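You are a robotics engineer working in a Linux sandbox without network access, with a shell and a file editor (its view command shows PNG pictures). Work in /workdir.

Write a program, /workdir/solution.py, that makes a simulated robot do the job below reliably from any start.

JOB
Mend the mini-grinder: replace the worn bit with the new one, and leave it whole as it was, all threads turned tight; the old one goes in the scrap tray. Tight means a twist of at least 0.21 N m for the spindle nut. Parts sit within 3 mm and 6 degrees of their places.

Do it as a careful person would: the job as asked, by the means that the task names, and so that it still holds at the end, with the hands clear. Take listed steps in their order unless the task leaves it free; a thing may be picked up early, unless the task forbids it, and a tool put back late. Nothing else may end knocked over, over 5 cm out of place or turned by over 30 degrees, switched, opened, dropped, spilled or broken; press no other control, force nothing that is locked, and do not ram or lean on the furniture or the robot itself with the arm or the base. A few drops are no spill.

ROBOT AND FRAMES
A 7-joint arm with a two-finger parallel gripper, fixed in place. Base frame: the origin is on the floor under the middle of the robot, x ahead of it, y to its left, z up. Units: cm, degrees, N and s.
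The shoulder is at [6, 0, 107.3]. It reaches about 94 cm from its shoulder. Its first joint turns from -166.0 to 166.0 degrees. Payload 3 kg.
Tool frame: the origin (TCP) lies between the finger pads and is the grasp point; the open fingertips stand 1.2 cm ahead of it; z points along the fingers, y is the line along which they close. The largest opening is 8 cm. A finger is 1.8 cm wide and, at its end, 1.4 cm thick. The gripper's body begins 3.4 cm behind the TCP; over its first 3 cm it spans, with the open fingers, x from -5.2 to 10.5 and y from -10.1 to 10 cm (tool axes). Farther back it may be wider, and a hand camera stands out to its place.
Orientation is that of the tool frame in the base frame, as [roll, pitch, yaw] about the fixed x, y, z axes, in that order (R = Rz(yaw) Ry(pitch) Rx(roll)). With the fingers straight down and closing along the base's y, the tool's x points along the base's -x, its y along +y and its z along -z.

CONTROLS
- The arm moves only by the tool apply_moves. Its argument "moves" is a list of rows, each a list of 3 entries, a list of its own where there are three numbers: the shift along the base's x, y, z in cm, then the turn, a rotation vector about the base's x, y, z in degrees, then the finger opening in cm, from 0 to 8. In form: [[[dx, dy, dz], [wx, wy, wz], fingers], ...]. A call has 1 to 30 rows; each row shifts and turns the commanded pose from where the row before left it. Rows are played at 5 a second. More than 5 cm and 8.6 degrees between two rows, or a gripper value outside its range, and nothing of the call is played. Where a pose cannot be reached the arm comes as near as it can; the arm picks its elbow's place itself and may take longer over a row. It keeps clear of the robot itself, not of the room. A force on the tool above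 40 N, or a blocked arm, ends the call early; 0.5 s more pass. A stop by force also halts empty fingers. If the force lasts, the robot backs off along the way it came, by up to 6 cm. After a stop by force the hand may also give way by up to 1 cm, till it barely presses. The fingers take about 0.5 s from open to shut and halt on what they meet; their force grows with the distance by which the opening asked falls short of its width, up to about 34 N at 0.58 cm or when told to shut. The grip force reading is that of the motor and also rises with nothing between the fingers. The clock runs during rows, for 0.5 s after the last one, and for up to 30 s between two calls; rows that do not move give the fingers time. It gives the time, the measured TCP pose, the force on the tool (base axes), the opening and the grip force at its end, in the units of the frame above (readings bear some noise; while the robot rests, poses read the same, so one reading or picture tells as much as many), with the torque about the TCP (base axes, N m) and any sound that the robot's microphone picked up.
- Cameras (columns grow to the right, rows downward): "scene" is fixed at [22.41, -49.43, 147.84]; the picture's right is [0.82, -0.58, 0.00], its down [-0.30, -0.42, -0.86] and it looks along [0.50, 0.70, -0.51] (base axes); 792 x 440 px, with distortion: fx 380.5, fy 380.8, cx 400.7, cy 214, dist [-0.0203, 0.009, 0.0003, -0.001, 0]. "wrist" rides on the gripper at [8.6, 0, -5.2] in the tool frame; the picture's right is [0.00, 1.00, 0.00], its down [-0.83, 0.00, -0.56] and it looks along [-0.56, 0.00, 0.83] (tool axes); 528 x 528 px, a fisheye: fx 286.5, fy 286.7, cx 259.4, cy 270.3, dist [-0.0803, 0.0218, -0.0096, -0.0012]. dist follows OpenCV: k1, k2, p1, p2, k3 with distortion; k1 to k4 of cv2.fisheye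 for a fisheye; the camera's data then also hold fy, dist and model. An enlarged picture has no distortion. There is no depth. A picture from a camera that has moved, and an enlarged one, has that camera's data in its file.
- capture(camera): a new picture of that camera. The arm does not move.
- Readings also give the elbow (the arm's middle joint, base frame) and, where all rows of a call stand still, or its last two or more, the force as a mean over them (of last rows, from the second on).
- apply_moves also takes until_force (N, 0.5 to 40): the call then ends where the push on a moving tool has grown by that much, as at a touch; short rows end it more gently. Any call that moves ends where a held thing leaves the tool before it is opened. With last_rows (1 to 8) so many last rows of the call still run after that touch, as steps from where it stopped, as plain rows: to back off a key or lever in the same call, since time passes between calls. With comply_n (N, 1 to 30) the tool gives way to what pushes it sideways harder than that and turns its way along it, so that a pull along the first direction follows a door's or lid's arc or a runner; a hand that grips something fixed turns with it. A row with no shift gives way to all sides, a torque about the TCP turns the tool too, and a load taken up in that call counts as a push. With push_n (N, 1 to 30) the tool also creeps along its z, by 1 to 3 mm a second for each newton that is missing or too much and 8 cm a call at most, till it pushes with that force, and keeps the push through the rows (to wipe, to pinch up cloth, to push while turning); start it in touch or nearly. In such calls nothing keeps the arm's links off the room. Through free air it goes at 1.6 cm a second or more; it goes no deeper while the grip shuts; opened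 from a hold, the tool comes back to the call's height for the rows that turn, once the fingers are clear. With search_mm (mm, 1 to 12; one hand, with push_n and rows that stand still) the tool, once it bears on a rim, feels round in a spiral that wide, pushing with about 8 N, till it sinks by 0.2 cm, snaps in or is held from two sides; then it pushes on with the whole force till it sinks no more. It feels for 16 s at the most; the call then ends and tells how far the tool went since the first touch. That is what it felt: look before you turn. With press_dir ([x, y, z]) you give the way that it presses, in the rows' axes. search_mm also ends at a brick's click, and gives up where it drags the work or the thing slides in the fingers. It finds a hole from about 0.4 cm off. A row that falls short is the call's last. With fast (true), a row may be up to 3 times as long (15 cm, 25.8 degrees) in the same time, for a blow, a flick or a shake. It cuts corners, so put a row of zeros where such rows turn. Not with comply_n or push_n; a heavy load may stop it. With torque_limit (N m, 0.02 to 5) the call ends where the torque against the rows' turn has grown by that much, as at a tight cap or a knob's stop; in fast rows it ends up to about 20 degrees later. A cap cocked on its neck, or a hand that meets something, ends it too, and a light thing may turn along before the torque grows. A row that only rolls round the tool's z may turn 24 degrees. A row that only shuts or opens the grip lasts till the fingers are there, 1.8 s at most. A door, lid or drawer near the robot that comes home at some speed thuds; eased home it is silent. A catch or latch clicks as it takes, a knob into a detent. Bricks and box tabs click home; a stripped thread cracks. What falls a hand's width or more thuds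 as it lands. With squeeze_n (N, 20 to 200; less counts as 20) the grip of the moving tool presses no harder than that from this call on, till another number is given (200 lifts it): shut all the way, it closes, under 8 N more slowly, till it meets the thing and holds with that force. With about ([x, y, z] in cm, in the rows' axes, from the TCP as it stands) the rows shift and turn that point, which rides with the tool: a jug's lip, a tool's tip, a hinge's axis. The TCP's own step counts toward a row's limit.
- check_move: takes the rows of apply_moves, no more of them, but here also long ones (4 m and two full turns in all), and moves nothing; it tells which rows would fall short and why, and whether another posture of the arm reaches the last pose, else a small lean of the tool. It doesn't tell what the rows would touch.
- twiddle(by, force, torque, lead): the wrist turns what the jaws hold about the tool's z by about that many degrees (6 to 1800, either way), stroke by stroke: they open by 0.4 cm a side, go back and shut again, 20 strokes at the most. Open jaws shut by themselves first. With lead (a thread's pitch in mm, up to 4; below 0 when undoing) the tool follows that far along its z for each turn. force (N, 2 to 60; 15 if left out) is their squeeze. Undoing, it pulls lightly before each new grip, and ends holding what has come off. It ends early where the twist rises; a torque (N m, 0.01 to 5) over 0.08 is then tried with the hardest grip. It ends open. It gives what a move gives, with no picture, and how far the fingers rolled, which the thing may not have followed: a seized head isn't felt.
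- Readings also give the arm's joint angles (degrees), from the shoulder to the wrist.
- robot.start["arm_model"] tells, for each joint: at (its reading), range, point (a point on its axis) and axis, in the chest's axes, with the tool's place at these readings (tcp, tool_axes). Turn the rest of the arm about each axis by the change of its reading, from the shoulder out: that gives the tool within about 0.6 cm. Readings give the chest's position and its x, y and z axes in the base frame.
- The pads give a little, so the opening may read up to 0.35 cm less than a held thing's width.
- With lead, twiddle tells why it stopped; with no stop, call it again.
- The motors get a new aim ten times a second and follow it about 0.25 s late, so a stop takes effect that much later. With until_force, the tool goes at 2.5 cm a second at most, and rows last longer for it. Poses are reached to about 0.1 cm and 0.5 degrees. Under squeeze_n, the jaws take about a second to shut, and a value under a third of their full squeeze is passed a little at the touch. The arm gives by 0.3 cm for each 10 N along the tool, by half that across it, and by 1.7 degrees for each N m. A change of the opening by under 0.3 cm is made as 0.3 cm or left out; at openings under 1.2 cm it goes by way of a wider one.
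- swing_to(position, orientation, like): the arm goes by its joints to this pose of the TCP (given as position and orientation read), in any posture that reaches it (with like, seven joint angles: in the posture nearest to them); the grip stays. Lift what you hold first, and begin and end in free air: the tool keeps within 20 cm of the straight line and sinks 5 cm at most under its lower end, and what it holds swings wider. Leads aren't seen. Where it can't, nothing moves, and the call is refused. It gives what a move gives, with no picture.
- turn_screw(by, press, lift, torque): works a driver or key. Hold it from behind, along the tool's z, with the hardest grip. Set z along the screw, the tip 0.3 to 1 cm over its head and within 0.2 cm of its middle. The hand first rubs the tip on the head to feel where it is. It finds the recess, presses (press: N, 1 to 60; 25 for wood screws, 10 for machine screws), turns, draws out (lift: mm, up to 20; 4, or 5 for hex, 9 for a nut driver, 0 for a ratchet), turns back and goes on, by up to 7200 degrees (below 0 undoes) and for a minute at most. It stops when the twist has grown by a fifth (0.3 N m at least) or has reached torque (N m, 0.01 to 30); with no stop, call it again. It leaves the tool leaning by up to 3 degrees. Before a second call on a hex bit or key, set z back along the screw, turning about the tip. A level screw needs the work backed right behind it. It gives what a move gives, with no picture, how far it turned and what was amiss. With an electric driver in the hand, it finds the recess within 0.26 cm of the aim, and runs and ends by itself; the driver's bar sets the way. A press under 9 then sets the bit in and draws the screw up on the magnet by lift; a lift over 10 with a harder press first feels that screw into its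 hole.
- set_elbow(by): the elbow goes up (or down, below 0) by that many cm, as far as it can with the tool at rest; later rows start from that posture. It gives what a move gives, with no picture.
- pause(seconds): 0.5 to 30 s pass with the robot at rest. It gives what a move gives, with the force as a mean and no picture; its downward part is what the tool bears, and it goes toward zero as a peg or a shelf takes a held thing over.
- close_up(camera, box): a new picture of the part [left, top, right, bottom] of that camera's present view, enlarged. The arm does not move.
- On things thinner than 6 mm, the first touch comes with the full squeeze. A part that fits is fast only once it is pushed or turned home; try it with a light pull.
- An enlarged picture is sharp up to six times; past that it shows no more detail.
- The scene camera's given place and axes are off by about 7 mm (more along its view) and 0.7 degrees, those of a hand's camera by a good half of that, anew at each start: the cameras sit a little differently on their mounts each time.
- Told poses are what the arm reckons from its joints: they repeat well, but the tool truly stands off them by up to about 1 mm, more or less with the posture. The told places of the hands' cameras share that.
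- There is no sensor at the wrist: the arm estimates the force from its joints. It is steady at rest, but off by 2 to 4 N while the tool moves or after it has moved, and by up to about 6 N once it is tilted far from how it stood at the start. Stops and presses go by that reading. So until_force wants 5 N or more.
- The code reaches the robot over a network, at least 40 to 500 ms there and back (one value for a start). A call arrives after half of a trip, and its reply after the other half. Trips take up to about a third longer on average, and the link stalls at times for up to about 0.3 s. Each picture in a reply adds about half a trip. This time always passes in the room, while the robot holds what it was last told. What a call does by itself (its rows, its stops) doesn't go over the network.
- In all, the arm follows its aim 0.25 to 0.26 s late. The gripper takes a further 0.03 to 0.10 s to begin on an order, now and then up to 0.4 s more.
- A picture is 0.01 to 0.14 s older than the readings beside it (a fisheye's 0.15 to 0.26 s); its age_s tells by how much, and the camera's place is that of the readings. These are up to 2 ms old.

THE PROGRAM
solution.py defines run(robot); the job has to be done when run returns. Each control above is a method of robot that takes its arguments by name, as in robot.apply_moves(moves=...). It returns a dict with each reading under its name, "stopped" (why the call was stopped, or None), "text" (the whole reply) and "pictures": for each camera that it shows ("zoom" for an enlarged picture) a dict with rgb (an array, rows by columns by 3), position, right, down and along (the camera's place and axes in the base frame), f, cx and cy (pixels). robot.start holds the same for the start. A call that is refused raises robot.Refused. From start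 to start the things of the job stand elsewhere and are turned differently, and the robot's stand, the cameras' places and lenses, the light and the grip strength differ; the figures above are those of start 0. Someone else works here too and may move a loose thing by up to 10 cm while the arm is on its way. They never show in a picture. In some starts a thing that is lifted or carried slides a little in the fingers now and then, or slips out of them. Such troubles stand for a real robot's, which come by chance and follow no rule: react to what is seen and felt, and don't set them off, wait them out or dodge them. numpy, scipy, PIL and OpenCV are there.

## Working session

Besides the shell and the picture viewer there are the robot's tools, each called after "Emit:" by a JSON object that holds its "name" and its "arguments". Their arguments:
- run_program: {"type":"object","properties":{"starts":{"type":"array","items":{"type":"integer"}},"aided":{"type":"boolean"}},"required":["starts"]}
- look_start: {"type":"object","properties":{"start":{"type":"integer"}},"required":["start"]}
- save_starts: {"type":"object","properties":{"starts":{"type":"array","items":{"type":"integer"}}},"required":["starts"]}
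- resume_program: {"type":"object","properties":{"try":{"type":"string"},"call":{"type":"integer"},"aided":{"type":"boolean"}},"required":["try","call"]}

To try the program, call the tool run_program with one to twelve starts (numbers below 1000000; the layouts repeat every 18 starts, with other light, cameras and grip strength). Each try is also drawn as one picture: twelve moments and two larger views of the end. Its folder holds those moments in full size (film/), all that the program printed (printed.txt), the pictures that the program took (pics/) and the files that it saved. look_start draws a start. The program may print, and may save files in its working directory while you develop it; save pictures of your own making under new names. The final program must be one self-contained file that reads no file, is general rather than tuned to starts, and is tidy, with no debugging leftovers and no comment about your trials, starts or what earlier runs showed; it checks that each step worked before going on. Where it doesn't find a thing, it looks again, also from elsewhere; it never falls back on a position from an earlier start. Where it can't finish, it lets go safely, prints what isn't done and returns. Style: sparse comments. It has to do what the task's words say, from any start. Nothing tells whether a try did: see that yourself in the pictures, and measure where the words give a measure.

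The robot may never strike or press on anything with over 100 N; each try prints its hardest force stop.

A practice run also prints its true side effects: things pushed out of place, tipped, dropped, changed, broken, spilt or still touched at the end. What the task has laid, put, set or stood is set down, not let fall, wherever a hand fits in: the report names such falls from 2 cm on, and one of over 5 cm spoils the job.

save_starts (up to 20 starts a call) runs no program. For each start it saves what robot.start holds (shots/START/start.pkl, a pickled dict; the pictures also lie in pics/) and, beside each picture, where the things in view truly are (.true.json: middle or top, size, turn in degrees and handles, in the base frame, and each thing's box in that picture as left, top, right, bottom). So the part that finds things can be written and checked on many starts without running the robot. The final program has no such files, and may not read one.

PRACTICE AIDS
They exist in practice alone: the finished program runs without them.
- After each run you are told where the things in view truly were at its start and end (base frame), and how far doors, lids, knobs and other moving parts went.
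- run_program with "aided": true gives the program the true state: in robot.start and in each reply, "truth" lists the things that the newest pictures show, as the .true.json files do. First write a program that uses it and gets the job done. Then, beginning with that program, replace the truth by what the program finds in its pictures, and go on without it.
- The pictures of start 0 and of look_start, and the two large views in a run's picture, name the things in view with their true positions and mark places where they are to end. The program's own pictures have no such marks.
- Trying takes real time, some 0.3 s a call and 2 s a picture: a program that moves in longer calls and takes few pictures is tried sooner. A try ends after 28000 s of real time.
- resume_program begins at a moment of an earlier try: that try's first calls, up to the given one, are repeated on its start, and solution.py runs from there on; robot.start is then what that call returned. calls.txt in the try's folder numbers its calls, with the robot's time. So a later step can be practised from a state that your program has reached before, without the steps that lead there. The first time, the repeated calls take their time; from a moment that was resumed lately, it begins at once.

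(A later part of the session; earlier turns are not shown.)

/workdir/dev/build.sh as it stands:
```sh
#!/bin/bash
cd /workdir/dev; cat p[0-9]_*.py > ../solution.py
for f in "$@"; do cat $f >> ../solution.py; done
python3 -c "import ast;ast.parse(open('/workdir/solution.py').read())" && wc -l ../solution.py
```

```bash
cd /workdir/dev; cat p3_grid.py p4_shape.py
```

```text
# ---------------------------------------------------------------- the grinder's grid

PITCH = np.array([0.9228, 0.9347])
CELLS = np.array([16, 17])
GRID_MIDDLE = np.array([0.0, -2.5])
RIB = 0.29


def crossings(extra=0):
    """Where the ribs cross, in the grinder's frame."""
    index = lattice(*(np.arange(-extra, n + extra + 1) for n in CELLS))
    return np.c_[(index - CELLS / 2) * PITCH + GRID_MIDDLE, np.zeros(len(index))]


def rib_edges(view, camera, reach):
    """Measures each cell's two top edges that face away from the camera (given in the grinder's frame)."""
    cells = crossings().reshape(*CELLS + 1, 3)[:-1, :-1].reshape(-1, 3) + np.r_[PITCH / 2, 0]
    slant = np.tile((camera.p - cells) * [1, 1, 0] / camera.p[2], (2, 1))
    out = np.repeat(np.eye(3)[:2], len(cells), 0) * np.where(slant < 0, -1, 1)
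    along = np.cross(UP, out)
    points = np.tile(cells, (2, 1)) + out * np.r_[PITCH - RIB, 0] / 2
    points -= along * np.clip((slant * along).sum(1, keepdims=True) * 0.12, -0.15, 0.15)
    uv, normals = image_normals(view, points, along, out, camera)
    offset, height = peaks(slopes(view.image, uv, normals, reach).mean(2))
    seen = (np.abs(slant).max(1) < 1.7) & view.sees((view.pose @ camera.inverse())(points), reach + 3)
    rib = sample(view.image, uv + normals * (offset[:, None] + 2))
    good = seen & (height > 0.04) & (np.ptp(np.log(rib), axis=1) < 0.5)
    return points[good], (uv + normals * offset[:, None])[good], normals[good]


def fit_grid(view, grinder, spans=(0.3, 0.2, 0.12)):
    """The camera's pose in the grinder's frame, and how many rib edges agree with it."""
    camera, agree = grinder.inverse() @ view.pose, 0
    scale = view.scale(grinder.p)
    for span in spans:
        points, uv, normals = rib_edges(view, camera, max(2, round(span * scale)))
        if len(points) < 40:
            return camera, 0

        def misses(q):
            return ((view.project(points, camera @ Pose(q[:3], rot(q[3:]))) - uv) * normals).sum(1)

        fit = least_squares(misses, np.zeros(6), loss="cauchy", f_scale=0.3 + span * scale / 10, max_nfev=25)
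        camera, agree = camera @ Pose(fit.x[:3], rot(fit.x[3:])), int((np.abs(fit.fun) < 0.8).sum())
    return camera, agree


def plan_points(middle, half, step):
    """The points of a level square; rows run along y, columns along x."""
    ticks = np.arange(-half, half + step / 2, step)
    return np.asarray(middle) + np.stack([*np.meshgrid(ticks, ticks), np.zeros((len(ticks),) * 2)], -1)


def grid_template(yaw, step):
    local = plan_points(np.zeros(3), 7.0, step)[..., :2] @ rot_z(yaw)[:2, :2]
    waves = np.cos(2 * np.pi * local / PITCH.mean()).sum(-1)
    return (waves * (np.abs(local) < 5.0).all(-1)).astype(np.float32)


def match_grid(view, middle, half, step=0.2):
    """The score, a crossing of ribs and the turn (but for quarters) of the grid's pattern on the level of `middle`."""
    points = plan_points(middle, half, step)
    grey = tints(view.colours(points))[2]
    grey -= cv2.GaussianBlur(grey, (0, 0), 0.5 / step)
    grey *= view.inside(view.project(points)) / np.sqrt(cv2.GaussianBlur(grey * grey, (0, 0), 0.7 / step) + 0.003)

    def match(yaw):
        template = grid_template(yaw, step)
        _, score, _, (col, row) = cv2.minMaxLoc(cv2.matchTemplate(grey.astype(np.float32), template, cv2.TM_CCORR))
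        edge = len(template) // 2
        return score / (template ** 2).sum(), points[row + edge, col + edge], yaw

    return max((match(yaw) for yaw in np.arange(0, 90, 1.5)), key=lambda m: m[0])


def grid_white(view, grinder):
    points = grinder(crossings(-4))
    colour = view.colours(points)
    return np.median(colour[np.argsort(np.ptp(np.log(colour), axis=1))[:len(colour) // 2]], 0)


def count_cells(view, grinder, extra=7):
    """Shifts a pose that fits the grid's pattern by whole cells till its outline fits too, or gives None."""
    points = grinder(crossings(extra))
    colour = view.colours(points) / grid_white(view, grinder)
    outside = np.maximum.reduce([kind(colour) for kind in (is_table, is_yellow, is_blue)])
    hollow = tints(view.colours(points))[2] - tints(view.colours(grinder(crossings(extra) + np.r_[PITCH / 2, 0])))[2]
    ribbed = ndimage.maximum_filter(hollow.reshape(CELLS + 2 * extra + 1), 3).ravel()
    vote = (view.sees(points) * (is_grey(colour) * ramp(ribbed, 0.05, 0.15) - 2 * outside)).reshape(CELLS + 2 * extra + 1)
    sums = np.lib.stride_tricks.sliding_window_view(vote, CELLS + 1).sum((2, 3))
    second, best = np.sort(sums, axis=None)[-2:]
    view.dbg=(best,best-second)
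    shift = (np.array(np.unravel_index(sums.argmax(), sums.shape)) - extra) * PITCH
    return grinder @ Pose(np.r_[shift, 0]) if best - second > 4 else None


def find_grid(view, middle, yaw=None, half=24.0):
    """The grinder's pose from one picture, or None. Without an expected yaw, the hood tells front from back."""
    score, centre, turn = match_grid(view, middle, half)
    if score < 0.25:
        return None
    if yaw is None:
        around = plan_points(centre + 4 * UP, 12.0, 0.3).reshape(-1, 3)
        yaw = bearing(is_red(view.colours(around)) @ (around - centre)) - 90
    R = rot_z(yaw + wrap(turn - yaw, 90))
    camera, agree = fit_grid(view, Pose(centre - R @ np.r_[GRID_MIDDLE, 0], R) @ Pose(np.r_[CELLS % 2 * PITCH / 2, 0]))
    return count_cells(view, view.pose @ camera.inverse()) if agree >= 80 else None


def spot_grinder(view, near, yaw, levels=(0, -1, 1)):
    for level in levels:
        found = find_grid(view, near + level * UP, yaw)
        if found and found.tilt < 3:
            return found
    return None


def solve_mount(sightings, grinder):
    """The camera's mount and the grinder's pose that fit all (told camera pose, camera in the grinder's frame)."""
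    level = Pose(grinder.p, rot_z(grinder.yaw))

    def misses(q):
        mount, pose = Pose(q[:3], rot(q[3:6])), level.nudged(q[6:])
        seen = [told @ mount @ camera.inverse() for told, camera in sightings]
        rows = [np.r_[(s.p - pose.p) / 0.02, rot_vector(s.R @ pose.R.T) / 0.07] for s in seen]
        return np.r_[np.ravel(rows), q[:6] / 0.5, q[9:11] / 0.15]

    fit = least_squares(misses, np.zeros(12))
    scatter = 0.02 * np.abs(fit.fun[:-8].reshape(-1, 6)[:, :3]).max()
    return Pose(fit.x[:3], rot(fit.x[3:6])), level.nudged(fit.x[6:]), scatter


# ---------------------------------------------------------------- the parts' shapes

def ring(radius, count=48, middle=(0.0, 0.0)):
    a = np.arange(count) * 2 * np.pi / count
    return np.c_[np.cos(a), np.sin(a)] * radius + middle


def line_edges(a, b, face, other, spacing, smooth=False):
    """Rows of point, tangent, the two faces' normals and whether only an outline shows the edge."""
    a, b = np.array(a, float), np.array(b, float)
    count = max(1, round(np.linalg.norm(b - a) / spacing))
    return [np.r_[a + (b - a) * (i + 0.5) / count, unit(b - a), face, other, smooth] for i in range(count)]


def prism_edges(solid, spacing):
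    rows, corners = [], solid.polygon
    for i, (a, b) in enumerate(zip(corners, np.roll(corners, -1, 0))):
        side, before = solid.normals[i], solid.normals[(i - 1) % len(corners)]
        rows += line_edges([*a, solid.high], [*b, solid.high], UP, side, spacing)
        rows += line_edges([*a, solid.low], [*b, solid.low], -UP, side, spacing)
        rows += line_edges([*a, solid.low], [*a, solid.high], side, before, spacing, side @ before > 0.8)
    return rows


# The fingers close on the point along `across`; None means anywhere square to the part's axis.
Grip = namedtuple("Grip", "point across width cost")


class Shape:
    """A part: its solids, edges and colour, the ways it can rest, its seat on the grinder and its grips."""

    def __init__(self, name, solids, edges, colour, rests, seat, grips):
        self.name, self.solids, self.edges, self.colour = name, solids, np.array(edges), colour
        self.rests, self.seat, self.grips = rests, Pose(seat), grips
        self.round, self.fill = len(solids) == 1, 0.6 if colour is is_rust else 0.95
        self.corners = np.vstack([solid.corners for solid in solids])
        self.size = np.linalg.norm(self.corners, axis=1).max()

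    def shown(self, pose, view):
        """Points, tangents and outward directions of the edges that the view shows, in the part's frame."""
        point, tangent, face, other, smooth = np.split(self.edges, [3, 6, 9, 12], axis=1)
        eye = pose.local(view.pose.p)
        ray = unit(eye - point)
        front, behind = (ray * face).sum(1) > 0, (ray * other).sum(1) > 0
        keep = np.where(smooth[:, 0] > 0, front ^ behind, front | behind)
        keep[keep] = view.sees(pose(point[keep]), 4)
        for solid in self.solids:
            keep[keep] = ~solid.blocks(eye, point[keep], shrink=0.02)
        return point[keep], tangent[keep], np.where(front[:, None], other, face)[keep]

    def coloured(self, pose, view):
        """How fully the part's colour shows where the part should be."""
        points = pose(np.vstack([s.corners.mean(0) + k * (s.corners - s.corners.mean(0)) for s in self.solids for k in (0.6, 0.85)]))
        points = np.vstack([points[view.sees(points)], pose.p])
        return min(self.colour(view.colours(points)).mean() / self.fill, 1.0)

    def covers(self, pose, eye, points, grow=0.0):
        """True where the part stands between the eye and a point."""
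        eye, points = pose.local(eye), pose.local(points)
        return np.any([solid.blocks(eye, points, shrink=-grow) for solid in self.solids], 0)

    def touches(self, pose, points):
        points = pose.local(points)
        return any(solid.holds(points, 0.1).any() for solid in self.solids)

    def resting(self, R, place):
        return Pose(place - UP * (self.corners @ R.T)[:, 2].min(), R)

    def lowest(self, pose):
        return pose(self.corners)[:, 2].min()

    def upright(self, pose):
        """A round part looks the same either way up and turned by any angle."""
        return Pose(pose.p, swing(UP, pose.axis * (1 if pose.axis[2] > 0 else -1))) if self.round else pose


def bored_cylinder(name, radius, height, colour, seat, bore=0.43):
    solid = Convex(ring(radius), -height / 2, height / 2)
    edges = prism_edges(solid, 0.2)
    for x, y in ring(1.0, 20):
        edges += [np.r_[bore * x, bore * y, s * height / 2, -y, x, 0, s * UP, -x, -y, 0, 0] for s in (1, -1)]
    rests = [np.eye(3)] + [rot(tilt * toward(a)) for tilt in (30, 90) for a in range(0, 360 if tilt < 90 else 180, 20)]
    grips = [Grip(np.zeros(3), None, 2 * radius, 0), Grip(np.zeros(3), UP, height, 70)]
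    return Shape(name, [solid], edges, colour, rests, seat * UP, grips)


def hood_shape(w=3.79, d=2.53, h=2.43, wall=0.3, tab=(0.69, 1.4, 1.65), ear=(4.35, 1.02, 0.68, 1.55)):
    """Its origin is in the middle of the shell; the open side faces -y."""
    shell = block(-w, w, -d, d, -h, h)
    walls = [block(-w, wall - w, -d, d, -h, h), block(w - wall, w, -d, d, -h, h),
             block(-w, w, d - wall, d, -h, h), block(-w, w, -d, d, h - wall, h)]
    handle = block(-tab[0], tab[0], -tab[1], tab[1], h - 0.5, h + tab[2])
    ears = [Convex(ring(ear[2], 20, (s * ear[0], ear[1])), -h, ear[3] - h) for s in (1, -1)]
    edges = [e for e in prism_edges(shell, 0.25) if e[1] > 0.01 - d or e[2] > 0.01 - h]
    edges += [e for solid in (handle, *ears) for e in prism_edges(solid, 0.4)]
    front = [0, -1, 0]
    edges += line_edges([wall - w, -d, h - wall], [w - wall, -d, h - wall], front, -UP, 0.4)
    for s in (1, -1):
        edges += line_edges([s * (w - wall), -d, -h], [s * (w - wall), -d, h - wall], front, [-s, 0, 0], 0.4)
    falls = [a * X for a in (0, 90, 124, 180, -90)] + [a * Y for a in (111, 152, -111, -152)]
    rests = [rot_z(a) @ rot(fall) for fall in falls for a in range(0, 360, 15)]
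    grips = [Grip((h + up) * UP, across, width, cost + up) for up in (0.6, 1.15)
             for across, width, cost in ((X, 2 * tab[0], 0), (Y, 2 * tab[1], 5))]
    grips += [Grip(np.array([s * (w - wall / 2), 0, z]), Y, 2 * d, 15) for s in (1, -1) for z in (-1.2, 0.8)]
    return Shape("splash hood", [*walls, handle, *ears], edges, is_red, rests, [0, 0.75, h + 0.06], grips)


HOOD = hood_shape()
NUT = bored_cylinder("spindle nut", 1.375, 1.41, is_black, 3.6)
WORN = bored_cylinder("worn bit", 1.25, 2.5, is_rust, 1.65)
NEW = bored_cylinder("new bit", 1.25, 2.5, is_grey, 1.65)
BODY = block(-8.2, 8.2, -11.4, 6.5, -7.5, 0.0)


# ---------------------------------------------------------------- finding a part in a picture

def edge_evidence(shape, pose, view, reach):
    points, tangents, outward = shape.shown(pose, view)
    uv, normals = image_normals(view, pose(points), tangents @ pose.R.T, outward @ pose.R.T)
    slope = slopes(view.image, uv, normals, reach)
    grey = slope.mean(-1, keepdims=True)
    steep = np.linalg.norm(grey + 2.5 * (slope - grey), axis=-1)
    inner = uv[:, None] + (np.arange(-reach, reach + 1) - 3.0)[:, None] * normals[:, None]
    offset, height = peaks(steep * (0.15 + 0.85 * shape.colour(sample(view.image, inner))))
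    return points, uv + normals * offset[:, None], normals, ramp(height, 0.008, 0.05)


def fit_part(shape, pose, view, give, frame=np.eye(3), spans=(0.3, 0.15, 0.08, 0.04)):
    """Pulls the part's edges onto those in the view; `give` is how freely it may shift and turn in `frame`."""
    q, give = np.zeros(6), np.array(give, float)

    def posed(q):
        return pose.nudged(np.r_[frame @ q[:3], frame @ q[3:]])

    for span in spans:
        reach = max(3, round(span * view.scale(pose.p)))
        points, uv, normals, weight = edge_evidence(shape, posed(q), view, reach)
        if len(points) < 20:
            return pose, 0.0

        def misses(q):
            return ((view.project(posed(q)(points)) - uv) * normals).sum(1)

        for _ in range(4):
            miss = misses(q)
            slope = np.array([misses(q + 1e-4 * e) - miss for e in np.eye(6)]).T / 1e-4
            w = weight / (1 + (miss / (0.25 * reach)) ** 2) ** 2
            q = q - np.linalg.solve(slope.T * w @ slope + np.diag(give ** -2), slope.T * w @ miss + q / give ** 2)
    return posed(q), float(np.mean(weight * (np.abs(misses(q)) < 0.7 + 0.02 * view.scale(pose.p))))


def outline(shape, pose, view, points, grow=0.0):
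    return shape.covers(pose, view.pose.p, 2 * points - view.pose.p, grow)


def colour_match(shape, pose, view):
    """How well the part's colour fills its outline, less half of its share in a band round it."""
    across = swing(UP, view.pose.p - pose.p)
    points = pose.p + plan_points(np.zeros(3), 1.3 * shape.size, shape.size / 10).reshape(-1, 3) @ across.T
    points = points[view.sees(points)]
    inside, near = (outline(shape, pose, view, points, grow) for grow in (0.0, 0.4))
    colour = shape.colour(view.colours(points))
    fill, spill = (colour[part].sum() / (part.sum() + 5) for part in (inside, near & ~inside))
    return min(fill / shape.fill, 1.0) - 0.5 * spill


def colour_middle(shape, view, point):
    """Slides a point, level, to the middle of the nearest patch of the part's colour."""
    for reach in (1.6, 1.4, 1.25, 1.25):
        points = plan_points(point, reach * shape.size, shape.size / 12).reshape(-1, 3)
        points = points[np.linalg.norm(points - point, axis=1) < reach * shape.size]
        weight = shape.colour(view.colours(points)) * view.sees(points) + 1e-6
        point = weight @ points / weight.sum()
    return point


def search_part(shape, view, place):
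    """The best pose and its score for a part that rests near `place`, in whichever way."""
    middle = colour_middle(shape, view, shape.resting(np.eye(3), place).p)
    ray = (middle - view.pose.p) / (middle - view.pose.p)[2]
    poses = [shape.resting(R, place) for R in shape.rests]
    poses = [Pose(middle + ray * (p.p[2] - middle[2]), p.R) for p in poses]
    if not shape.round:
        points = plan_points(middle, 1.5 * shape.size, 0.5).reshape(-1, 3)
        poses = [p.shifted(middle - points[outline(shape, p, view, points)].mean(0)) for p in poses]
        poses = sorted(poses, key=lambda p: -colour_match(shape, p, view))[:10]

    def ranked(poses, give, spans):
        fits = [fit_part(shape, pose, view, give, spans=spans) for pose in poses]
        return sorted(((p, score * colour_match(shape, p, view)) for p, score in fits), key=lambda f: -f[1])

    poses += [p.shifted(ray * up + np.r_[step, 0]) for p in poses if p.tilt < 1 for step in ring(0.4, 4) for up in (0, 1)]
    poses += [p.shifted(ray * 0.5 + np.r_[step, 0]) for p in poses if p.tilt > 80 for step in ring(0.4, 3)]
    rough = ranked(poses, [1, 1, 0.1, 1, 1, 5], (0.6, 0.35, 0.2))
    pose, score = ranked([p for p, _ in rough[:8]], [1, 1, 1, 15, 15, 15], (0.3, 0.3, 0.15, 0.08, 0.04))[0]
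    return shape.upright(pose), score
```

```bash
cd /workdir/dev; cat p5_arm.py p6_bench.py
```

```text
# ---------------------------------------------------------------- the arm

SHOULDER = np.array([6.0, 0.0, 107.3])
DOWN = np.diag([1.0, -1.0, -1.0])
LEANS = np.arange(-30.0, 51.0, 5.0)


def hand(heading, lean=0.0, side=0.0):
    """The tool's axes, fingers down and camera toward `heading`; a positive lean raises the camera."""
    return Rotation.from_euler("ZYX", np.transpose([heading, -lean, side]), degrees=True).as_matrix() @ DOWN


def pitch_in_hand(shape, axis):
    """The lean at which a part stands upright, from its axis in the tool frame."""
    pitch = np.degrees(np.arctan2(axis[..., 0], -axis[..., 2])) * (np.abs(axis[..., 1]) < 0.7)
    return wrap(pitch, 180) if shape.round else pitch


def squared(held, grip):
    """A part's pose in the tool frame once the fingers have centred it and turned it square to their pads."""
    across = held.axis if grip.across is None else held.R @ grip.across
    R = swing(across, across * ([1, 0, 1] if grip.across is None else Y)) @ held.R
    return Pose(held(grip.point) * [1, 0, 1] - R @ grip.point, R)


def azimuth(p):
    return bearing(p - SHOULDER)


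def roll_and_lean(tool):
    """The heading counted from the arm's own direction (the wrist cannot pass 45), and the lean as a vector."""
    lean = rot_vector(swing(-UP, tool.axis))
    return (bearing(rot(-lean) @ tool.R[:, 0]) - azimuth(tool.p) - 45) % 360 + 45, lean


def spare_reach(tool):
    flange = tool.p - 20.7 * tool.axis - SHOULDER
    along = flange @ tool.axis
    return 71.9 - np.hypot(along, np.linalg.norm(flange - along * tool.axis) - 8.8)


def drawn_in(tool, spare=2.0):
    while spare_reach(tool) < spare:
        tool = tool.shifted(-0.5 * toward(azimuth(tool.p)))
    return tool


class Arm:
    def __init__(self, robot):
        self.robot, self.opening = robot, 8.0
        self.note(robot.start)

    def note(self, reply):
        self.pose = Pose(reply["position"], Rotation.from_euler("xyz", reply["orientation"], degrees=True).as_matrix())
        self.width, self.wrist, self.settled = reply["width"], reply["joint angles"][6], False
        return reply

    def settle(self):
        if not self.settled:
            self.note(self.robot.pause(seconds=0.5))
            self.settled = True

    def path(self, start, end, step):
        (roll0, lean0), (roll1, lean1) = roll_and_lean(start), roll_and_lean(end)
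        roll0 += 360 * round((180 - self.wrist - roll0) / 360)
        first, last = roll0 + azimuth(start.p), roll1 + azimuth(end.p)
        turn = np.hypot(last - first, np.linalg.norm(lean1 - lean0))
        count = int(max(np.linalg.norm(end.p - start.p) / step, turn / 7)) + 1
        return [Pose(start.p + t * (end.p - start.p), rot(lean0 + t * (lean1 - lean0)) @ hand(first + t * (last - first)))
                for t in np.linspace(0, 1, count + 1)]

    def play(self, poses, **options):
        """Moves through the poses; gives the reason for a stop, if there was one."""
        rows = [[(b.p - a.p).tolist(), rot_vector(b.R @ a.R.T).tolist(), self.opening] for a, b in zip(poses, poses[1:])]
        for first in range(0, len(rows), 30):
            stopped = self.note(self.robot.apply_moves(moves=rows[first:first + 30], **options))["stopped"]
            if stopped:
                return stopped
        return None

    def go(self, target, step=4.0, **options):
        stopped = self.play(self.path(self.pose, target, step), **options)
        if stopped:
            raise Trouble(f"a move was stopped: {stopped}")
        if np.linalg.norm(self.pose.p - target.p) > 0.6 or np.linalg.norm(rot_vector(self.pose.R @ target.R.T)) > 3:
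            raise Trouble("a move fell short")

    def rise(self, by, step=1.5):
        self.play([self.pose.shifted(UP * by * t) for t in np.linspace(0, 1, int(by / step) + 2)])

    def lower(self, z, force=6.0, step=0.25):
        """Goes straight down to that height or till a touch."""
        drop = self.pose.p[2] - z
        rows = np.linspace(0, drop, int(abs(drop) / step) + 2)
        return self.play([self.pose.shifted(-UP * d) for d in rows], until_force=force)

    def set_fingers(self, opening):
        self.opening = float(np.clip(opening, 0, 8))
        self.play([self.pose] * 4)

    def feel_for_hole(self):
        self.play([self.pose] * 3, push_n=8, search_mm=3, press_dir=[0, 0, -1])

    def twiddle(self, **arguments):
        return self.note(self.robot.twiddle(**arguments))["stopped"] or ""


# ---------------------------------------------------------------- the bench

USUAL_LEVEL = 80.0


def box_points(x0, x1, y0, y1, z0, z1, step):
    points = lattice(*(np.linspace(a, b, int((b - a) / step) + 2) for a, b in ((x0, x1), (y0, y1), (z0, z1))))
    return points[((points == [x0, y0, z1]) | (points == [x1, y1, z1])).any(1)]


HAND_POINTS = np.vstack([box_points(*box) for box in (
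    (-2.1, 2.1, -10.1, 10.1, -6, -3.4, 1.1), (-3.1, 3.1, -10.3, 10.3, -10.5, -6, 1.3), (-5.3, -2.5, -2, 2, -9, -4.5, 1.1),
    (7.3, 9.6, -1.5, 1.5, -8.3, -4.4, 1.1), (9.6, 11.3, -1.5, 1.5, -8.3, -5.6, 1.1), (3, 8, -1.5, 1.5, -9.5, -7, 1.3),
    (-4.6, 4.6, -4.6, 4.6, -26, -11, 2.5))])
FINGER_POINTS = np.vstack([box_points(-0.9, 0.9, 0, 1.45, -1, 1.2, 0.5), box_points(-1, 1, 0.5, 2.8, -3.4, -1, 1.0)])
FIXTURES = [BODY, block(-0.5, 0.5, -0.5, 0.5, 0, 4.1), block(-1, 1, 1.3, 2.5, 0, 2.6),
            block(4.1, 4.6, 1.5, 2, 0, 2.5), block(-4.6, -4.1, 1.5, 2, 0, 2.5)]


def finger_points(opening):
    one = FINGER_POINTS + [0, opening / 2, 0]
    return np.vstack([one, one * [1, -1, 1]])


def hand_points(opening):
    return np.vstack([HAND_POINTS, finger_points(opening)])


class Bench:
    """The table round the grinder, from one picture from above: what is free and how high the rest stands."""
    STEP, HALF, BOARD, TRAY, FLOOR = 0.3, 51.0, 1.0, 2.8, 0.4

    def __init__(self, view, grinder, parts):
        self.view, self.level = view, grinder.p[2] + BODY.low
        self.points = plan_points(at_height(grinder.p, self.level), self.HALF, self.STEP)
        colour, eye = view.colours(self.points), view.pose.p
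        self.seen = view.sees(self.points) & ~BODY.blocks(grinder.local(eye), grinder.local(self.points), shrink=-0.5)
        bare = self.seen.copy()
        for shape, pose in parts.items():
            bare &= ~shape.covers(pose, eye, self.points, 0.4)
        table = self.morph(bare & (is_table(colour) > 0.5), cv2.MORPH_CLOSE, 1.2)
        self.top = self.hull(np.any(self.patches(self.morph(table, cv2.MORPH_OPEN, 3), 100, np.inf) or [table], 0))
        other = (bare & ~table & (is_blue(colour) < 0.5) | ~view.sees(self.points)) & (self.depth(self.top) > 2)
        white = bare & (is_grey(colour) > 0.5)
        paper = [patch & bare for patch in self.patches(self.morph(other, cv2.MORPH_OPEN, 1.5), 200, np.inf)
                 if white[patch].sum() * self.STEP ** 2 > 130]
        self.ground = self.leaflet(self.hull(np.any(paper, 0))) if paper else np.zeros(table.shape)
        self.tall = self.ground > 0
        self.free = table & self.top & ~self.tall
        trays, boards = self.prisms(is_blue, self.TRAY), self.prisms(is_wood, self.BOARD)
        self.tray = max(trays, key=np.sum, default=None)
        for masks, height in ((trays, self.TRAY), (boards, self.BOARD)):
            for mask in masks:
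                self.ground = np.maximum(self.ground, mask * height)
        if trays:
            self.ground[self.depth(self.tray) > 0.9] = self.FLOOR

    def morph(self, image, operation, size):
        kernel = cv2.getStructuringElement(cv2.MORPH_ELLIPSE, (int(size / self.STEP) | 1,) * 2)
        return cv2.morphologyEx(image.astype(np.float32), operation, kernel).astype(image.dtype)

    def depth(self, mask):
        return ndimage.distance_transform_edt(mask) * self.STEP

    def patches(self, mask, least, most):
        labels, _ = ndimage.label(mask)
        areas = np.bincount(labels.ravel())[1:] * self.STEP ** 2
        return [labels == i + 1 for i in np.flatnonzero((areas > least) & (areas < most))]

    def filled(self, cells):
        mask = np.zeros(self.points.shape[:2], np.uint8)
        if len(cells):
            cv2.fillConvexPoly(mask, cv2.convexHull(np.int32(cells)), 1)
        return mask > 0

    def hull(self, mask):
        return self.filled(np.argwhere(mask)[:, ::-1])

    def leaflet(self, mask):
        """The heights of a card that leans back from the edge that faces the camera."""
        outline = cv2.convexHull(np.float32(self.points[mask][:, :2]))
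        corners = np.float64(cv2.approxPolyDP(outline, 1.0, True)[:, 0])
        edges = np.roll(corners, -1, 0) - corners
        inward = edges[:, ::-1] * [-1, 1]
        facing = (inward * unit(corners + edges / 2 - self.view.pose.p[:2])).sum(1)
        behind = self.points[..., :2] @ unit(inward[facing.argmax()])
        return mask * np.minimum(0.8 + 2.2 * (behind - behind[mask].min()), 27.0)

    def prisms(self, kind, height):
        """The footprints of things of that colour and height."""
        foot, head = (kind(self.view.colours(self.points + z * UP)) > 0.5 for z in (0, height))
        mask = self.morph(foot & head & self.top & self.seen & ~self.tall, cv2.MORPH_OPEN, 1.5)
        return [self.hull(patch) for patch in self.patches(mask, 25, 250)]

    def likely(self, shape, grinder):
        """Places on the table, and places on the grid, that show a patch of the part's colour and size, the best first."""
        view, spread = self.view, min(shape.size, 3.5) / self.STEP
        on_grid = self.filled(self.cells(grinder(BODY.corners)))
        open_table = self.seen & self.top & (self.depth(~self.tall) > np.where(self.depth(self.top) > 3, 1, 8))
        on_table = self.morph(open_table, cv2.MORPH_DILATE, 2) & (self.depth(self.top) > 1) & ~on_grid
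        places = []
        for up, region in ((0.0, on_table), (-BODY.low, on_grid)):
            there = self.points + UP * (up + 0.6 * shape.size)
            colour = view.colours(there)
            if up:
                colour = self.morph(colour, cv2.MORPH_CLOSE, 1.0)
            mask = shape.colour(colour) * view.sees(there)
            if shape is NEW:
                mask = mask * (ramp(tints(colour)[2], -0.1, -0.5) if up else is_white(colour))
            mask = mask * (region if up else open_table)
            score = ndimage.gaussian_filter(mask, 0.45 * spread) - ndimage.gaussian_filter(mask, 1.3 * spread)
            places.append(summits(self.points + up * UP, region * score, int(2 * spread), 0.06))
        return places

    def in_tray(self, shape):
        if self.tray is None:
            return False
        colour = self.view.colours(self.points[self.tray] + (self.FLOOR + shape.size) * UP)
        return shape.colour(colour).sum() * self.STEP ** 2 > 1.5

    def cells(self, points):
        index = np.round((np.asarray(points)[..., :2] - self.points[0, 0, :2]) / self.STEP)
        return index.clip(0, len(self.points) - 1).astype(int)

    def at(self, image, points):
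        cells = self.cells(points)
        return image[cells[..., 1], cells[..., 0]]


def likely_grinders(view):
    """Places where yellow and red stand together on the green table, the best first."""
    points = plan_points([30.0, 0.0, USUAL_LEVEL], 80.0, 0.5)
    seen = view.sees(points) & (view.pose.local(points)[..., 2] > 10)
    score = np.prod([ndimage.gaussian_filter(kind(view.colours(points + up * UP)) * seen, spread)
                     for kind, up, spread in ((is_yellow, -3, 10), (is_red, 4, 12), (is_table, -7, 24))], 0)
    return summits(points, score, 40, 0.001)[:3]


def summits(points, score, apart, least):
    tops = (score == ndimage.maximum_filter(score, apart)) & (score > least)
    return list(points[tops][np.argsort(-score[tops])])


class Room:
    """Heights over the bench with the grinder and the given parts on it."""

    def __init__(self, bench, grinder, parts):
        self.bench, self.exact = bench, bench.ground + bench.level
        solids = [(s, grinder) for s in FIXTURES] + [(s, pose) for shape, pose in parts.items() for s in shape.solids]
        for solid, pose in solids:
            corners = pose(solid.corners)
            self.exact = np.maximum(self.exact, bench.filled(bench.cells(corners)) * corners[:, 2].max())
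        self.widened = [bench.morph(self.exact, cv2.MORPH_DILATE, size) for size in (3.0, 1.5)]

    def gap(self, points, heights):
        return (points[:, 2] - self.bench.at(heights, points)).min()

    def spare(self, tool, opening, tight=False):
        """How far the hand could sink before it came too near anything."""
        fingertips = self.gap(tool(finger_points(opening)), self.exact) - 0.2
        return min(fingertips, self.gap(tool(HAND_POINTS), self.widened[tight]) - (0.3 if tight else 0.6))

    def allows(self, tool, opening, tight):
        return spare_reach(tool) > 0.7 and self.spare(tool, opening, tight) > 0 and 85 < roll_and_lean(tool)[0] < 368

    def lift(self, tools, points):
        """How much higher these tool points must ride to pass well over everything."""
        heights = np.maximum(self.widened[0], self.bench.level + 3.0)
        return max(1.0 - self.gap(tool(points), heights) for tool in tools)
```

```bash
cd /workdir/dev; sed -i '/view.dbg=/d' p3_grid.py; ./build.sh dbg.py
```

```text
1457 ../solution.py
```

Emit:
{"name": "run_program", "arguments": {"starts": [3,6,14,16], "aided": true}}

```text
start 3: the program ran to its end; ended at 910 s after 264 calls; force stops 0; side effects: none; picture: runs/015_start3/film.png
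truly, at the start (base frame, cm): mini-grinder middle [60.1, 40.8, 78.8], turned -48.0 degrees; new bit middle [67.5, 18.8, 75.2], turned 128.0 degrees; splash hood middle [62.4, 42.9, 83.9], turned -48.0 degrees; spindle nut middle [61.9, 42.4, 84.1], turned -48.0 degrees; worn bit middle [61.9, 42.4, 82.1], turned -48.0 degrees; mini scrap top [33.8, 55.1, 73.4], turned -11.0 degrees
truly, at the end (base frame, cm): mini-grinder middle [60.1, 40.9, 78.8], turned -49.0 degrees; new bit middle [62.0, 42.5, 82.1], turned 127.0 degrees; splash hood middle [62.5, 43.0, 83.9], turned -49.0 degrees; spindle nut middle [61.9, 42.5, 84.1], turned 100.0 degrees; worn bit middle [34.0, 54.9, 74.6], turned -48.0 degrees; mini scrap top [33.8, 55.1, 73.4], turned -11.0 degrees; grinder leaflet middle [73.0, 63.2, 86.3], turned -52.0 degrees; spares board middle [70.7, 17.9, 74.0], turned -63.0 degrees; scrap tray middle [33.8, 55.1, 74.4], turned -11.0 degrees
569 c186 Trouble: the grinder is not in view
661 c205 Trouble: the grinder is not in view
910 c264 Done.

start 6: the program ran to its end; ended at 989 s after 307 calls; force stops 0; side effects: none; picture: runs/015_start6/film.png
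truly, at the start (base frame, cm): mini-grinder middle [52.4, 23.5, 78.8], turned -19.0 degrees; new bit middle [62.6, 11.1, 74.2], turned 96.0 degrees; splash hood middle [53.4, 26.5, 83.9], turned -19.0 degrees; spindle nut middle [53.1, 25.8, 84.1], turned -19.0 degrees; worn bit middle [53.1, 25.8, 82.1], turned -19.0 degrees; mini scrap top [33.5, 41.5, 73.4], turned -47.0 degrees; scrap tray middle [33.5, 41.5, 74.4], turned -47.0 degrees
truly, at the end (base frame, cm): mini-grinder middle [51.8, 23.6, 78.8], turned -21.0 degrees; new bit middle [52.6, 25.8, 82.1], turned -156.0 degrees; splash hood middle [52.9, 26.5, 83.9], turned -21.0 degrees; spindle nut middle [52.7, 25.8, 84.1], turned 125.0 degrees; worn bit middle [33.6, 41.3, 74.6], turned -19.0 degrees; mini scrap top [33.5, 41.5, 73.4], turned -47.0 degrees; scrap tray middle [33.5, 41.5, 74.4], turned -47.0 degrees; spares board middle [71.3, 11.6, 74.0], turned -74.0 degrees; grinder leaflet middle [78.1, 43.6, 86.3], turned -44.0 degrees
571 c202 Trouble: a move fell short
670 c219 Trouble: a move fell short
767 c236 Trouble: a move fell short
864 c253 Trouble: a move fell short
988 c307 Done.

start 14: the program ran to its end; ended at 744 s after 249 calls; force stops 0; side effects: none; picture: runs/015_start14/film.png
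truly, at the start (base frame, cm): mini-grinder middle [62.5, 36.9, 78.8], turned -37.0 degrees; new bit middle [81.4, 37.5, 74.2], turned -98.0 degrees; splash hood middle [64.4, 39.5, 83.9], turned -37.0 degrees; spindle nut middle [64.0, 38.9, 84.1], turned -37.0 degrees; worn bit middle [64.0, 38.9, 82.1], turned -37.0 degrees; mini scrap top [42.9, 50.1, 73.4], turned -66.0 degrees; spares board middle [75.6, 21.4, 74.0], turned -51.0 degrees
truly, at the end (base frame, cm): mini-grinder middle [62.5, 37.0, 78.8], turned -36.0 degrees; new bit middle [64.0, 38.9, 82.1], turned 129.0 degrees; splash hood middle [64.3, 39.5, 83.9], turned -36.0 degrees; spindle nut middle [63.9, 38.9, 84.1], turned 109.0 degrees; worn bit middle [42.8, 49.8, 74.6], turned -36.0 degrees; mini scrap top [42.9, 50.1, 73.4], turned -66.0 degrees; scrap tray middle [42.9, 50.1, 74.4], turned -66.0 degrees; spares board middle [75.6, 21.4, 74.0], turned -51.0 degrees; grinder leaflet middle [80.7, 62.5, 86.3], turned -50.0 degrees
743 c249 Done.

start 16: the program ran to its end; ended at 710 s after 235 calls; force stops 0; side effects: none; picture: runs/015_start16/film.png
truly, at the start (base frame, cm): mini-grinder middle [57.8, 42.9, 78.8], turned -85.0 degrees; new bit middle [72.3, 29.3, 74.6], turned -66.0 degrees; splash hood middle [60.9, 43.2, 83.9], turned -85.0 degrees; spindle nut middle [60.2, 43.1, 84.1], turned -85.0 degrees; worn bit middle [60.2, 43.1, 82.1], turned -85.0 degrees; mini scrap top [36.3, 59.2, 73.4], turned -63.0 degrees; scrap tray middle [36.3, 59.2, 74.4], turned -63.0 degrees
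truly, at the end (base frame, cm): mini-grinder middle [57.8, 43.0, 78.8], turned -85.0 degrees; new bit middle [60.2, 43.2, 82.1], turned 134.0 degrees; splash hood middle [60.9, 43.2, 83.9], turned -85.0 degrees; spindle nut middle [60.2, 43.2, 84.1], turned 73.0 degrees; worn bit middle [36.0, 58.8, 74.6], turned -85.0 degrees; mini scrap top [36.3, 59.2, 73.4], turned -63.0 degrees; grinder leaflet middle [80.1, 57.4, 86.3], turned -51.0 degrees; scrap tray middle [36.3, 59.2, 74.4], turned -63.0 degrees; spares board middle [80.2, 28.5, 74.0], turned -44.0 degrees
424 c152 Trouble: the spindle nut is not where it was
710 c235 Done.
```

```bash
cd /workdir/runs; for s in 3; do echo == $s; cut -c1-190 015_start$s/log.txt; done; echo == 6;  cut -c1-220 015_start6/log.txt | sed -n '28,70p'
```

```text
== 3
33 c27 mount 6 [-0.42  0.2   0.24] [-0.41  0.47 -0.41] G [61.78 42.45 80.61] -47.7 scatter 0.070
41 c34 #1 search new bit [67.55 18.88 75.32] tilt 0 s0.97 err [0.05 0.08 0.12]
50 c41 #2 see splash hood [62.44 43.04 83.11] tilt 0 s0.86 err [0.04 0.15 0.03]
59 c47 #3 held splash hood [-0.    0.09  3.96] ax [-0.01 -0.01 -1.  ] s0.86 err [ 0.01  0.12 -0.06]
68 c52 #4 held splash hood [0.02 0.07 3.97] ax [ 0.01 -0.01 -1.  ] s0.82 err [-0.06  0.13 -0.  ]
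85 c65 #5 see spindle nut [61.83 42.55 84.19] tilt 0 s0.96 err [-0.07  0.15  0.09]
155 c68 twiddle -1440 [61.84, 42.48, 85.4] 4.24 -930.0 6 None 
229 c69 twiddle -1440 [61.88, 42.56, 85.82] 4.2 -900.0 6 None 
260 c70 twiddle -1440 [61.86, 42.52, 86.42] 2.72 -360.0 3 it has come off its thread and is still held 
265 c74 #6 held spindle nut [-0.12  0.04  1.02] ax [ 0.01 -0.01 -1.  ] s0.99 err [-0.06  0.01  0.02]
278 c79 #7 held spindle nut [-0.04  0.07  0.98] ax [ 0.01 -0.   -1.  ] s1.00 err [-0.06  0.1   0.09]
295 c92 #8 see worn bit [61.82 42.56 82.25] tilt 0 s0.76 err [-0.08  0.06  0.15]
304 c98 #9 held worn bit [-0.07  0.05  0.91] ax [-0.  0. -1.] s0.99 err [-0.08  0.09  0.08]
313 c102 #10 held worn bit [-0.12  0.05  0.9 ] ax [-0.  0. -1.] s1.00 err [-0.04  0.08  0.07]
335 c118 #11 see new bit [67.51 18.85 75.31] tilt 0 s1.00 err [0.01 0.05 0.11]
343 c124 #12 held new bit [-0.1   0.04  0.87] ax [ 0. -0. -1.] s1.00 err [-0.05  0.11  0.05]
349 c129 #13 held new bit [-0.11  0.05  0.84] ax [ 0.  0. -1.] s0.93 err [-0.07  0.11  0.09]
356 c131 lowered new bit 0.01
361 c137 #14 see new bit [61.84 42.51 82.22] tilt 0 s0.83 err [-0.06  0.11  0.12]
361 c137 seat new bit [0.01 0.03 0.02] 0.21
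372 c144 #15 see spindle nut [46.45 31.41 73.7 ] tilt 0 s0.94 err [-0.05  0.11 -0.  ]
380 c150 #16 held spindle nut [0.03 0.02 0.86] ax [-0.01 -0.01 -1.  ] s1.00 err [-0.04  0.08  0.1 ]
385 c155 #17 held spindle nut [-0.01  0.06  0.87] ax [-0. -0. -1.] s1.00 err [-0.02  0.12  0.02]
390 c157 lowered spindle nut -0.01
395 c163 #18 see spindle nut [61.81 42.55 84.96] tilt 0 s0.98 err [-0.09  0.05  0.16]
462 c166 twiddle 1440 [61.85, 42.52, 85.52] 4.2 1030.0 7 None 
469 c171 #19 see spindle nut [61.83 42.58 84.55] tilt 1 s0.97 err [-0.07  0.08  0.05]
536 c174 twiddle 1440 [61.83, 42.51, 85.07] 4.16 1030.0 7 None 
543 c179 #20 see spindle nut [61.81 42.56 84.2 ] tilt 1 s0.89 err [-0.09  0.06  0.1 ]
562 c182 twiddle 1440 [61.86, 42.47, 85.11] 4.28 90.0 3 the twist at the wrist rose to the torque asked for 
569 c186 Trouble: the grinder is not in view
577 c194 #21 see spindle nut [61.82 42.56 84.18] tilt 0 s0.97 err [-0.08  0.06  0.08]
577 c194 seat spindle nut [-0.04  0.06  0.01] 0.23
580 c198 #22 see spindle nut [61.81 42.56 84.17] tilt 1 s0.96 err [-0.09  0.06  0.07]
654 c201 twiddle 1440 [61.87, 42.52, 85.07] 4.28 851.0 8 None 
661 c205 Trouble: the grinder is not in view
669 c213 #23 see spindle nut [61.86 42.56 84.18] tilt 1 s0.94 err [-0.04  0.06  0.08]
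669 c213 seat spindle nut [-0.05  0.07 -0.  ] 0.61
673 c217 #24 see spindle nut [61.89 42.56 84.16] tilt 0 s0.94 err [-0.01  0.06  0.06]
757 c220 twiddle 1440 [61.96, 42.52, 85.01] 4.28 674.0 10 None 
763 c225 #25 see spindle nut [61.9  42.6  84.15] tilt 0 s0.93 err [-0.    0.1   0.05]
844 c228 twiddle 1440 [61.93, 42.57, 85.14] 4.24 613.0 9 the twist at the wrist rose to the torque asked for 
852 c233 #26 see spindle nut [61.9  42.62 84.2 ] tilt 0 s0.95 err [-0.    0.12  0.1 ]
852 c233 seat spindle nut [-0.04  0.07 -0.01] 0.16
860 c239 #27 see splash hood [48.61 56.51 75.51] tilt 0 s0.84 err [0.01 0.11 0.03]
868 c245 #28 held splash hood [0.02 0.03 3.91] ax [ 0.01  0.   -1.  ] s0.82 err [-0.09  0.11  0.02]
875 c251 #29 held splash hood [0.01 0.04 3.92] ax [-0.01  0.   -1.  ] s0.88 err [-0.05  0.08 -0.01]
882 c253 lowered splash hood 0.87
899 c254 apply_moves [62.47, 43.05, 87.01] ['the tool went since the first touch: [0.02, 0.05, -0.01]']
901 c255 felt splash hood 0.03
906 c261 #30 see splash hood [62.46 43.09 83.1 ] tilt 0 s0.90 err [-0.04  0.1   0.02]
906 c261 seat splash hood [-0.06  0.1   0.04] 0.32
910 c264 Done.
== 6
462 c178 #19 held spindle nut [-0.02  0.09  0.8 ] ax [-0.  0. -1.] s0.99 err [0.11 0.14 0.04]
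470 c183 #20 held spindle nut [-0.07  0.04  0.84] ax [ 0. -0. -1.] s0.99 err [-0.    0.17  0.06]
474 c187 #21 held spindle nut [-0.05  0.09  0.85] ax [-0.01 -0.   -1.  ] s0.99 err [-0.07  0.22  0.08]
479 c189 lowered spindle nut 0.33
484 c190 apply_moves [53.14, 25.97, 85.74] ['the tool went since the first touch: [0.01, 0.17, -0.39]', 'stopped in row 2: it sank and bears again, or is held from two sides; the commanded pose is now the measured one']
486 c191 felt spindle nut -0.04
492 c197 #22 see spindle nut [53.05 26.01 84.93] tilt 1 s0.92 err [-0.05  0.11  0.13]
559 c200 twiddle 1440 [53.1, 26.02, 85.5] 4.17 1080.0 7 None 
571 c202 apply_moves [52.98, 26.09, 87.05] ['out of reach, approached as far as the arm can: row 20 (row 20: joint 3, 7 at its end (1 is at the shoulder); short by 0.1 cm and 3.0 degree']
571 c202 Trouble: a move fell short
586 c210 #23 see spindle nut [53.02 26.   84.59] tilt 1 s0.88 err [-0.08  0.1   0.09]
586 c210 seat spindle nut [-0.01  0.06  0.34] 0.67
590 c214 #24 see spindle nut [53.04 26.02 84.59] tilt 1 s0.91 err [-0.06  0.12  0.09]
658 c217 twiddle 1440 [53.06, 25.95, 85.09] 4.17 1080.0 7 None 
670 c219 apply_moves [52.92, 26.09, 87.24] ['out of reach, approached as far as the arm can: row 20 (row 20: joint 3, 7 at its end (1 is at the shoulder); short by 0.2 cm and 4.0 degree']
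670 c219 Trouble: a move fell short
685 c227 #25 see spindle nut [53.01 26.05 84.2 ] tilt 0 s0.91 err [-0.09  0.15  0.1 ]
685 c227 seat spindle nut [-0.01  0.08 -0.04] 0.43
690 c231 #26 see spindle nut [53.01 26.06 84.21] tilt 0 s0.89 err [-0.09  0.16  0.11]
755 c234 twiddle 1440 [52.96, 25.97, 85.48] 4.2 780.0 8 None 
767 c236 apply_moves [52.87, 26.02, 87.09] ['out of reach, approached as far as the arm can: row 20 (row 20: joint 3, 7 at its end (1 is at the shoulder); short by 0.2 cm and 4.0 degree']
767 c236 Trouble: a move fell short
782 c243 grinder shift [-0.07  0.1  -0.02] -0.5
782 c244 #27 see spindle nut [52.95 26.17 84.17] tilt 1 s0.83 err [-0.05  0.17  0.07]
782 c244 seat spindle nut [-0.01  0.1  -0.07] 0.74
786 c248 #28 see spindle nut [52.92 26.14 84.19] tilt 0 s0.85 err [-0.08  0.14  0.09]
852 c251 twiddle 1440 [52.91, 26.2, 85.48] 4.3 900.0 6 None 
864 c253 apply_moves [52.87, 26.23, 87.02] ['out of reach, approached as far as the arm can: row 20 (row 20: joint 3, 7 at its end (1 is at the shoulder); short by 0.2 cm and 4.0 degree']
864 c253 Trouble: a move fell short
878 c260 grinder shift [-0.07  0.11  0.05] -0.6
878 c261 #29 see spindle nut [52.85 26.24 84.23] tilt 1 s0.84 err [-0.05  0.14  0.13]
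878 c261 seat spindle nut [-0.01  0.08 -0.05] 0.88
883 c265 #30 see spindle nut [52.86 26.28 84.18] tilt 1 s0.81 err [-0.04  0.18  0.08]
931 c268 twiddle 1440 [52.81, 26.89, 85.31] 6.42 269.0 5 the twist at the wrist rose to the torque asked for 
936 c272 grinder shift [-0.25 -0.32  0.02] -1.4
936 c273 #31 see spindle nut [52.6  25.96 84.2 ] tilt 0 s0.93 err [-0.1   0.16  0.1 ]
936 c273 seat spindle nut [-0.02  0.09 -0.05] 0.14
948 c280 #32 see splash hood [48.3  48.33 75.55] tilt 0 s0.78 err [-0.    0.13  0.07]
957 c286 #33 held splash hood [0.05 0.09 4.03] ax [ 0. -0. -1.] s0.75 err [-0.04  0.12 -0.04]
965 c292 #34 held splash hood [0.04 0.08 4.03] ax [-0.01 -0.   -1.  ] s0.83 err [-0.05  0.11 -0.06]
969 c296 #35 held splash hood [0.02 0.11 4.03] ax [-0.01 -0.   -1.  ] s0.92 err [0.02 0.18 0.02]
977 c298 lowered splash hood 0.0
983 c304 #36 see splash hood [52.9  26.66 83.1 ] tilt 0 s0.77 err [-0.01  0.16  0.02]
```

```bash
cd /workdir/runs; echo == 16;  cut -c1-200 015_start16/log.txt | sed -n '18,50p'; ls 015_start16 | head -50 | tr '\n' ' '
```

```text
== 16
391 c135 #14 held new bit [0.08 0.09 0.95] ax [-0.07 -0.01 -1.  ] s0.96 err [ 0.09  0.01 -0.03]
397 c137 lowered new bit 2.41
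404 c138 apply_moves [60.28, 43.18, 83.11] ['the tool went since the first touch: [0.08, 0.07, -0.02]', 'stopped in row 2: it sank and bears again, or is held from two sides; the commanded pose is now
406 c139 felt new bit -0.03
412 c145 #15 see new bit [60.2  43.21 82.19] tilt 0 s0.78 err [0.   0.01 0.09]
412 c145 seat new bit [-0.07  0.04  0.02] 0.35
424 c152 #16 see spindle nut [40.66 44.78 73.74] tilt 0 s0.00 err [-0.24  5.58  0.04]
424 c152 Trouble: the spindle nut is not where it was
435 c160 #17 search spindle nut [40.85 39.23 73.78] tilt 0 s0.88 err [-0.05  0.03  0.08]
441 c163 #18 see spindle nut [41.   39.26 73.64] tilt 0 s0.95 err [ 0.1   0.06 -0.06]
449 c169 #19 held spindle nut [0.02 0.09 0.88] ax [-0.    0.01 -1.  ] s0.99 err [ 0.1   0.11 -0.02]
456 c174 #20 held spindle nut [0.08 0.08 0.79] ax [-0.01  0.   -1.  ] s1.00 err [0.04 0.   0.02]
461 c176 lowered spindle nut 0.04
467 c182 #21 see spindle nut [60.22 43.16 84.86] tilt 1 s0.97 err [0.02 0.06 0.06]
535 c185 twiddle 1440 [60.2, 43.16, 85.46] 4.2 990.0 7 None 
541 c190 #22 see spindle nut [60.21 43.17 84.56] tilt 1 s0.96 err [0.01 0.07 0.06]
610 c193 twiddle 1440 [60.21, 43.1, 85.15] 4.18 990.0 7 None 
616 c198 #23 see spindle nut [60.21 43.18 84.22] tilt 1 s0.95 err [0.01 0.08 0.02]
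658 c201 twiddle 1440 [60.27, 43.14, 84.99] 4.14 300.0 5 the twist at the wrist rose to the torque asked for 
664 c206 #24 see spindle nut [60.27 43.21 84.13] tilt 0 s0.95 err [0.07 0.01 0.03]
664 c206 seat spindle nut [-0.04  0.08 -0.03] 0.26
674 c212 #25 see splash hood [61.53 25.76 75.49] tilt 0 s0.85 err [0.03 0.06 0.01]
683 c218 #26 held splash hood [-0.    0.05  3.97] ax [-0.01  0.   -1.  ] s0.86 err [ 0.04  0.05 -0.05]
690 c224 #27 held splash hood [-0.01  0.04  3.95] ax [-0.01  0.   -1.  ] s0.94 err [ 0.1   0.02 -0.1 ]
699 c226 lowered splash hood 0.05
705 c231 grinder shift [ 0.01  0.01 -0.07] -0.0
705 c232 #28 see splash hood [60.95 43.23 83.04] tilt 1 s0.85 err [ 0.06  0.03 -0.04]
705 c232 seat splash hood [-0.03  0.04  0.05] 0.76
710 c235 Done.
calls.txt film film.png fit001.jpg fit001.pkl fit002.jpg fit002.pkl fit003.jpg fit003.pkl fit004.jpg fit004.pkl fit005.jpg fit005.pkl fit006.jpg fit006.pkl fit007.jpg fit007.pkl fit008.jpg fit008.pkl fit009.jpg fit009.pkl fit010.jpg fit010.pkl fit011.jpg fit011.pkl fit012.jpg fit012.pkl fit013.jpg fit013.pkl fit014.jpg fit014.pkl fit015.jpg fit015.pkl fit016.jpg fit016.pkl fit017.jpg fit017.pkl fit018.jpg fit018.pkl fit019.jpg fit019.pkl fit020.jpg fit020.pkl fit021.jpg fit021.pkl fit022.jpg fit022.pkl fit023.jpg fit023.pkl fit024.jpg 
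```

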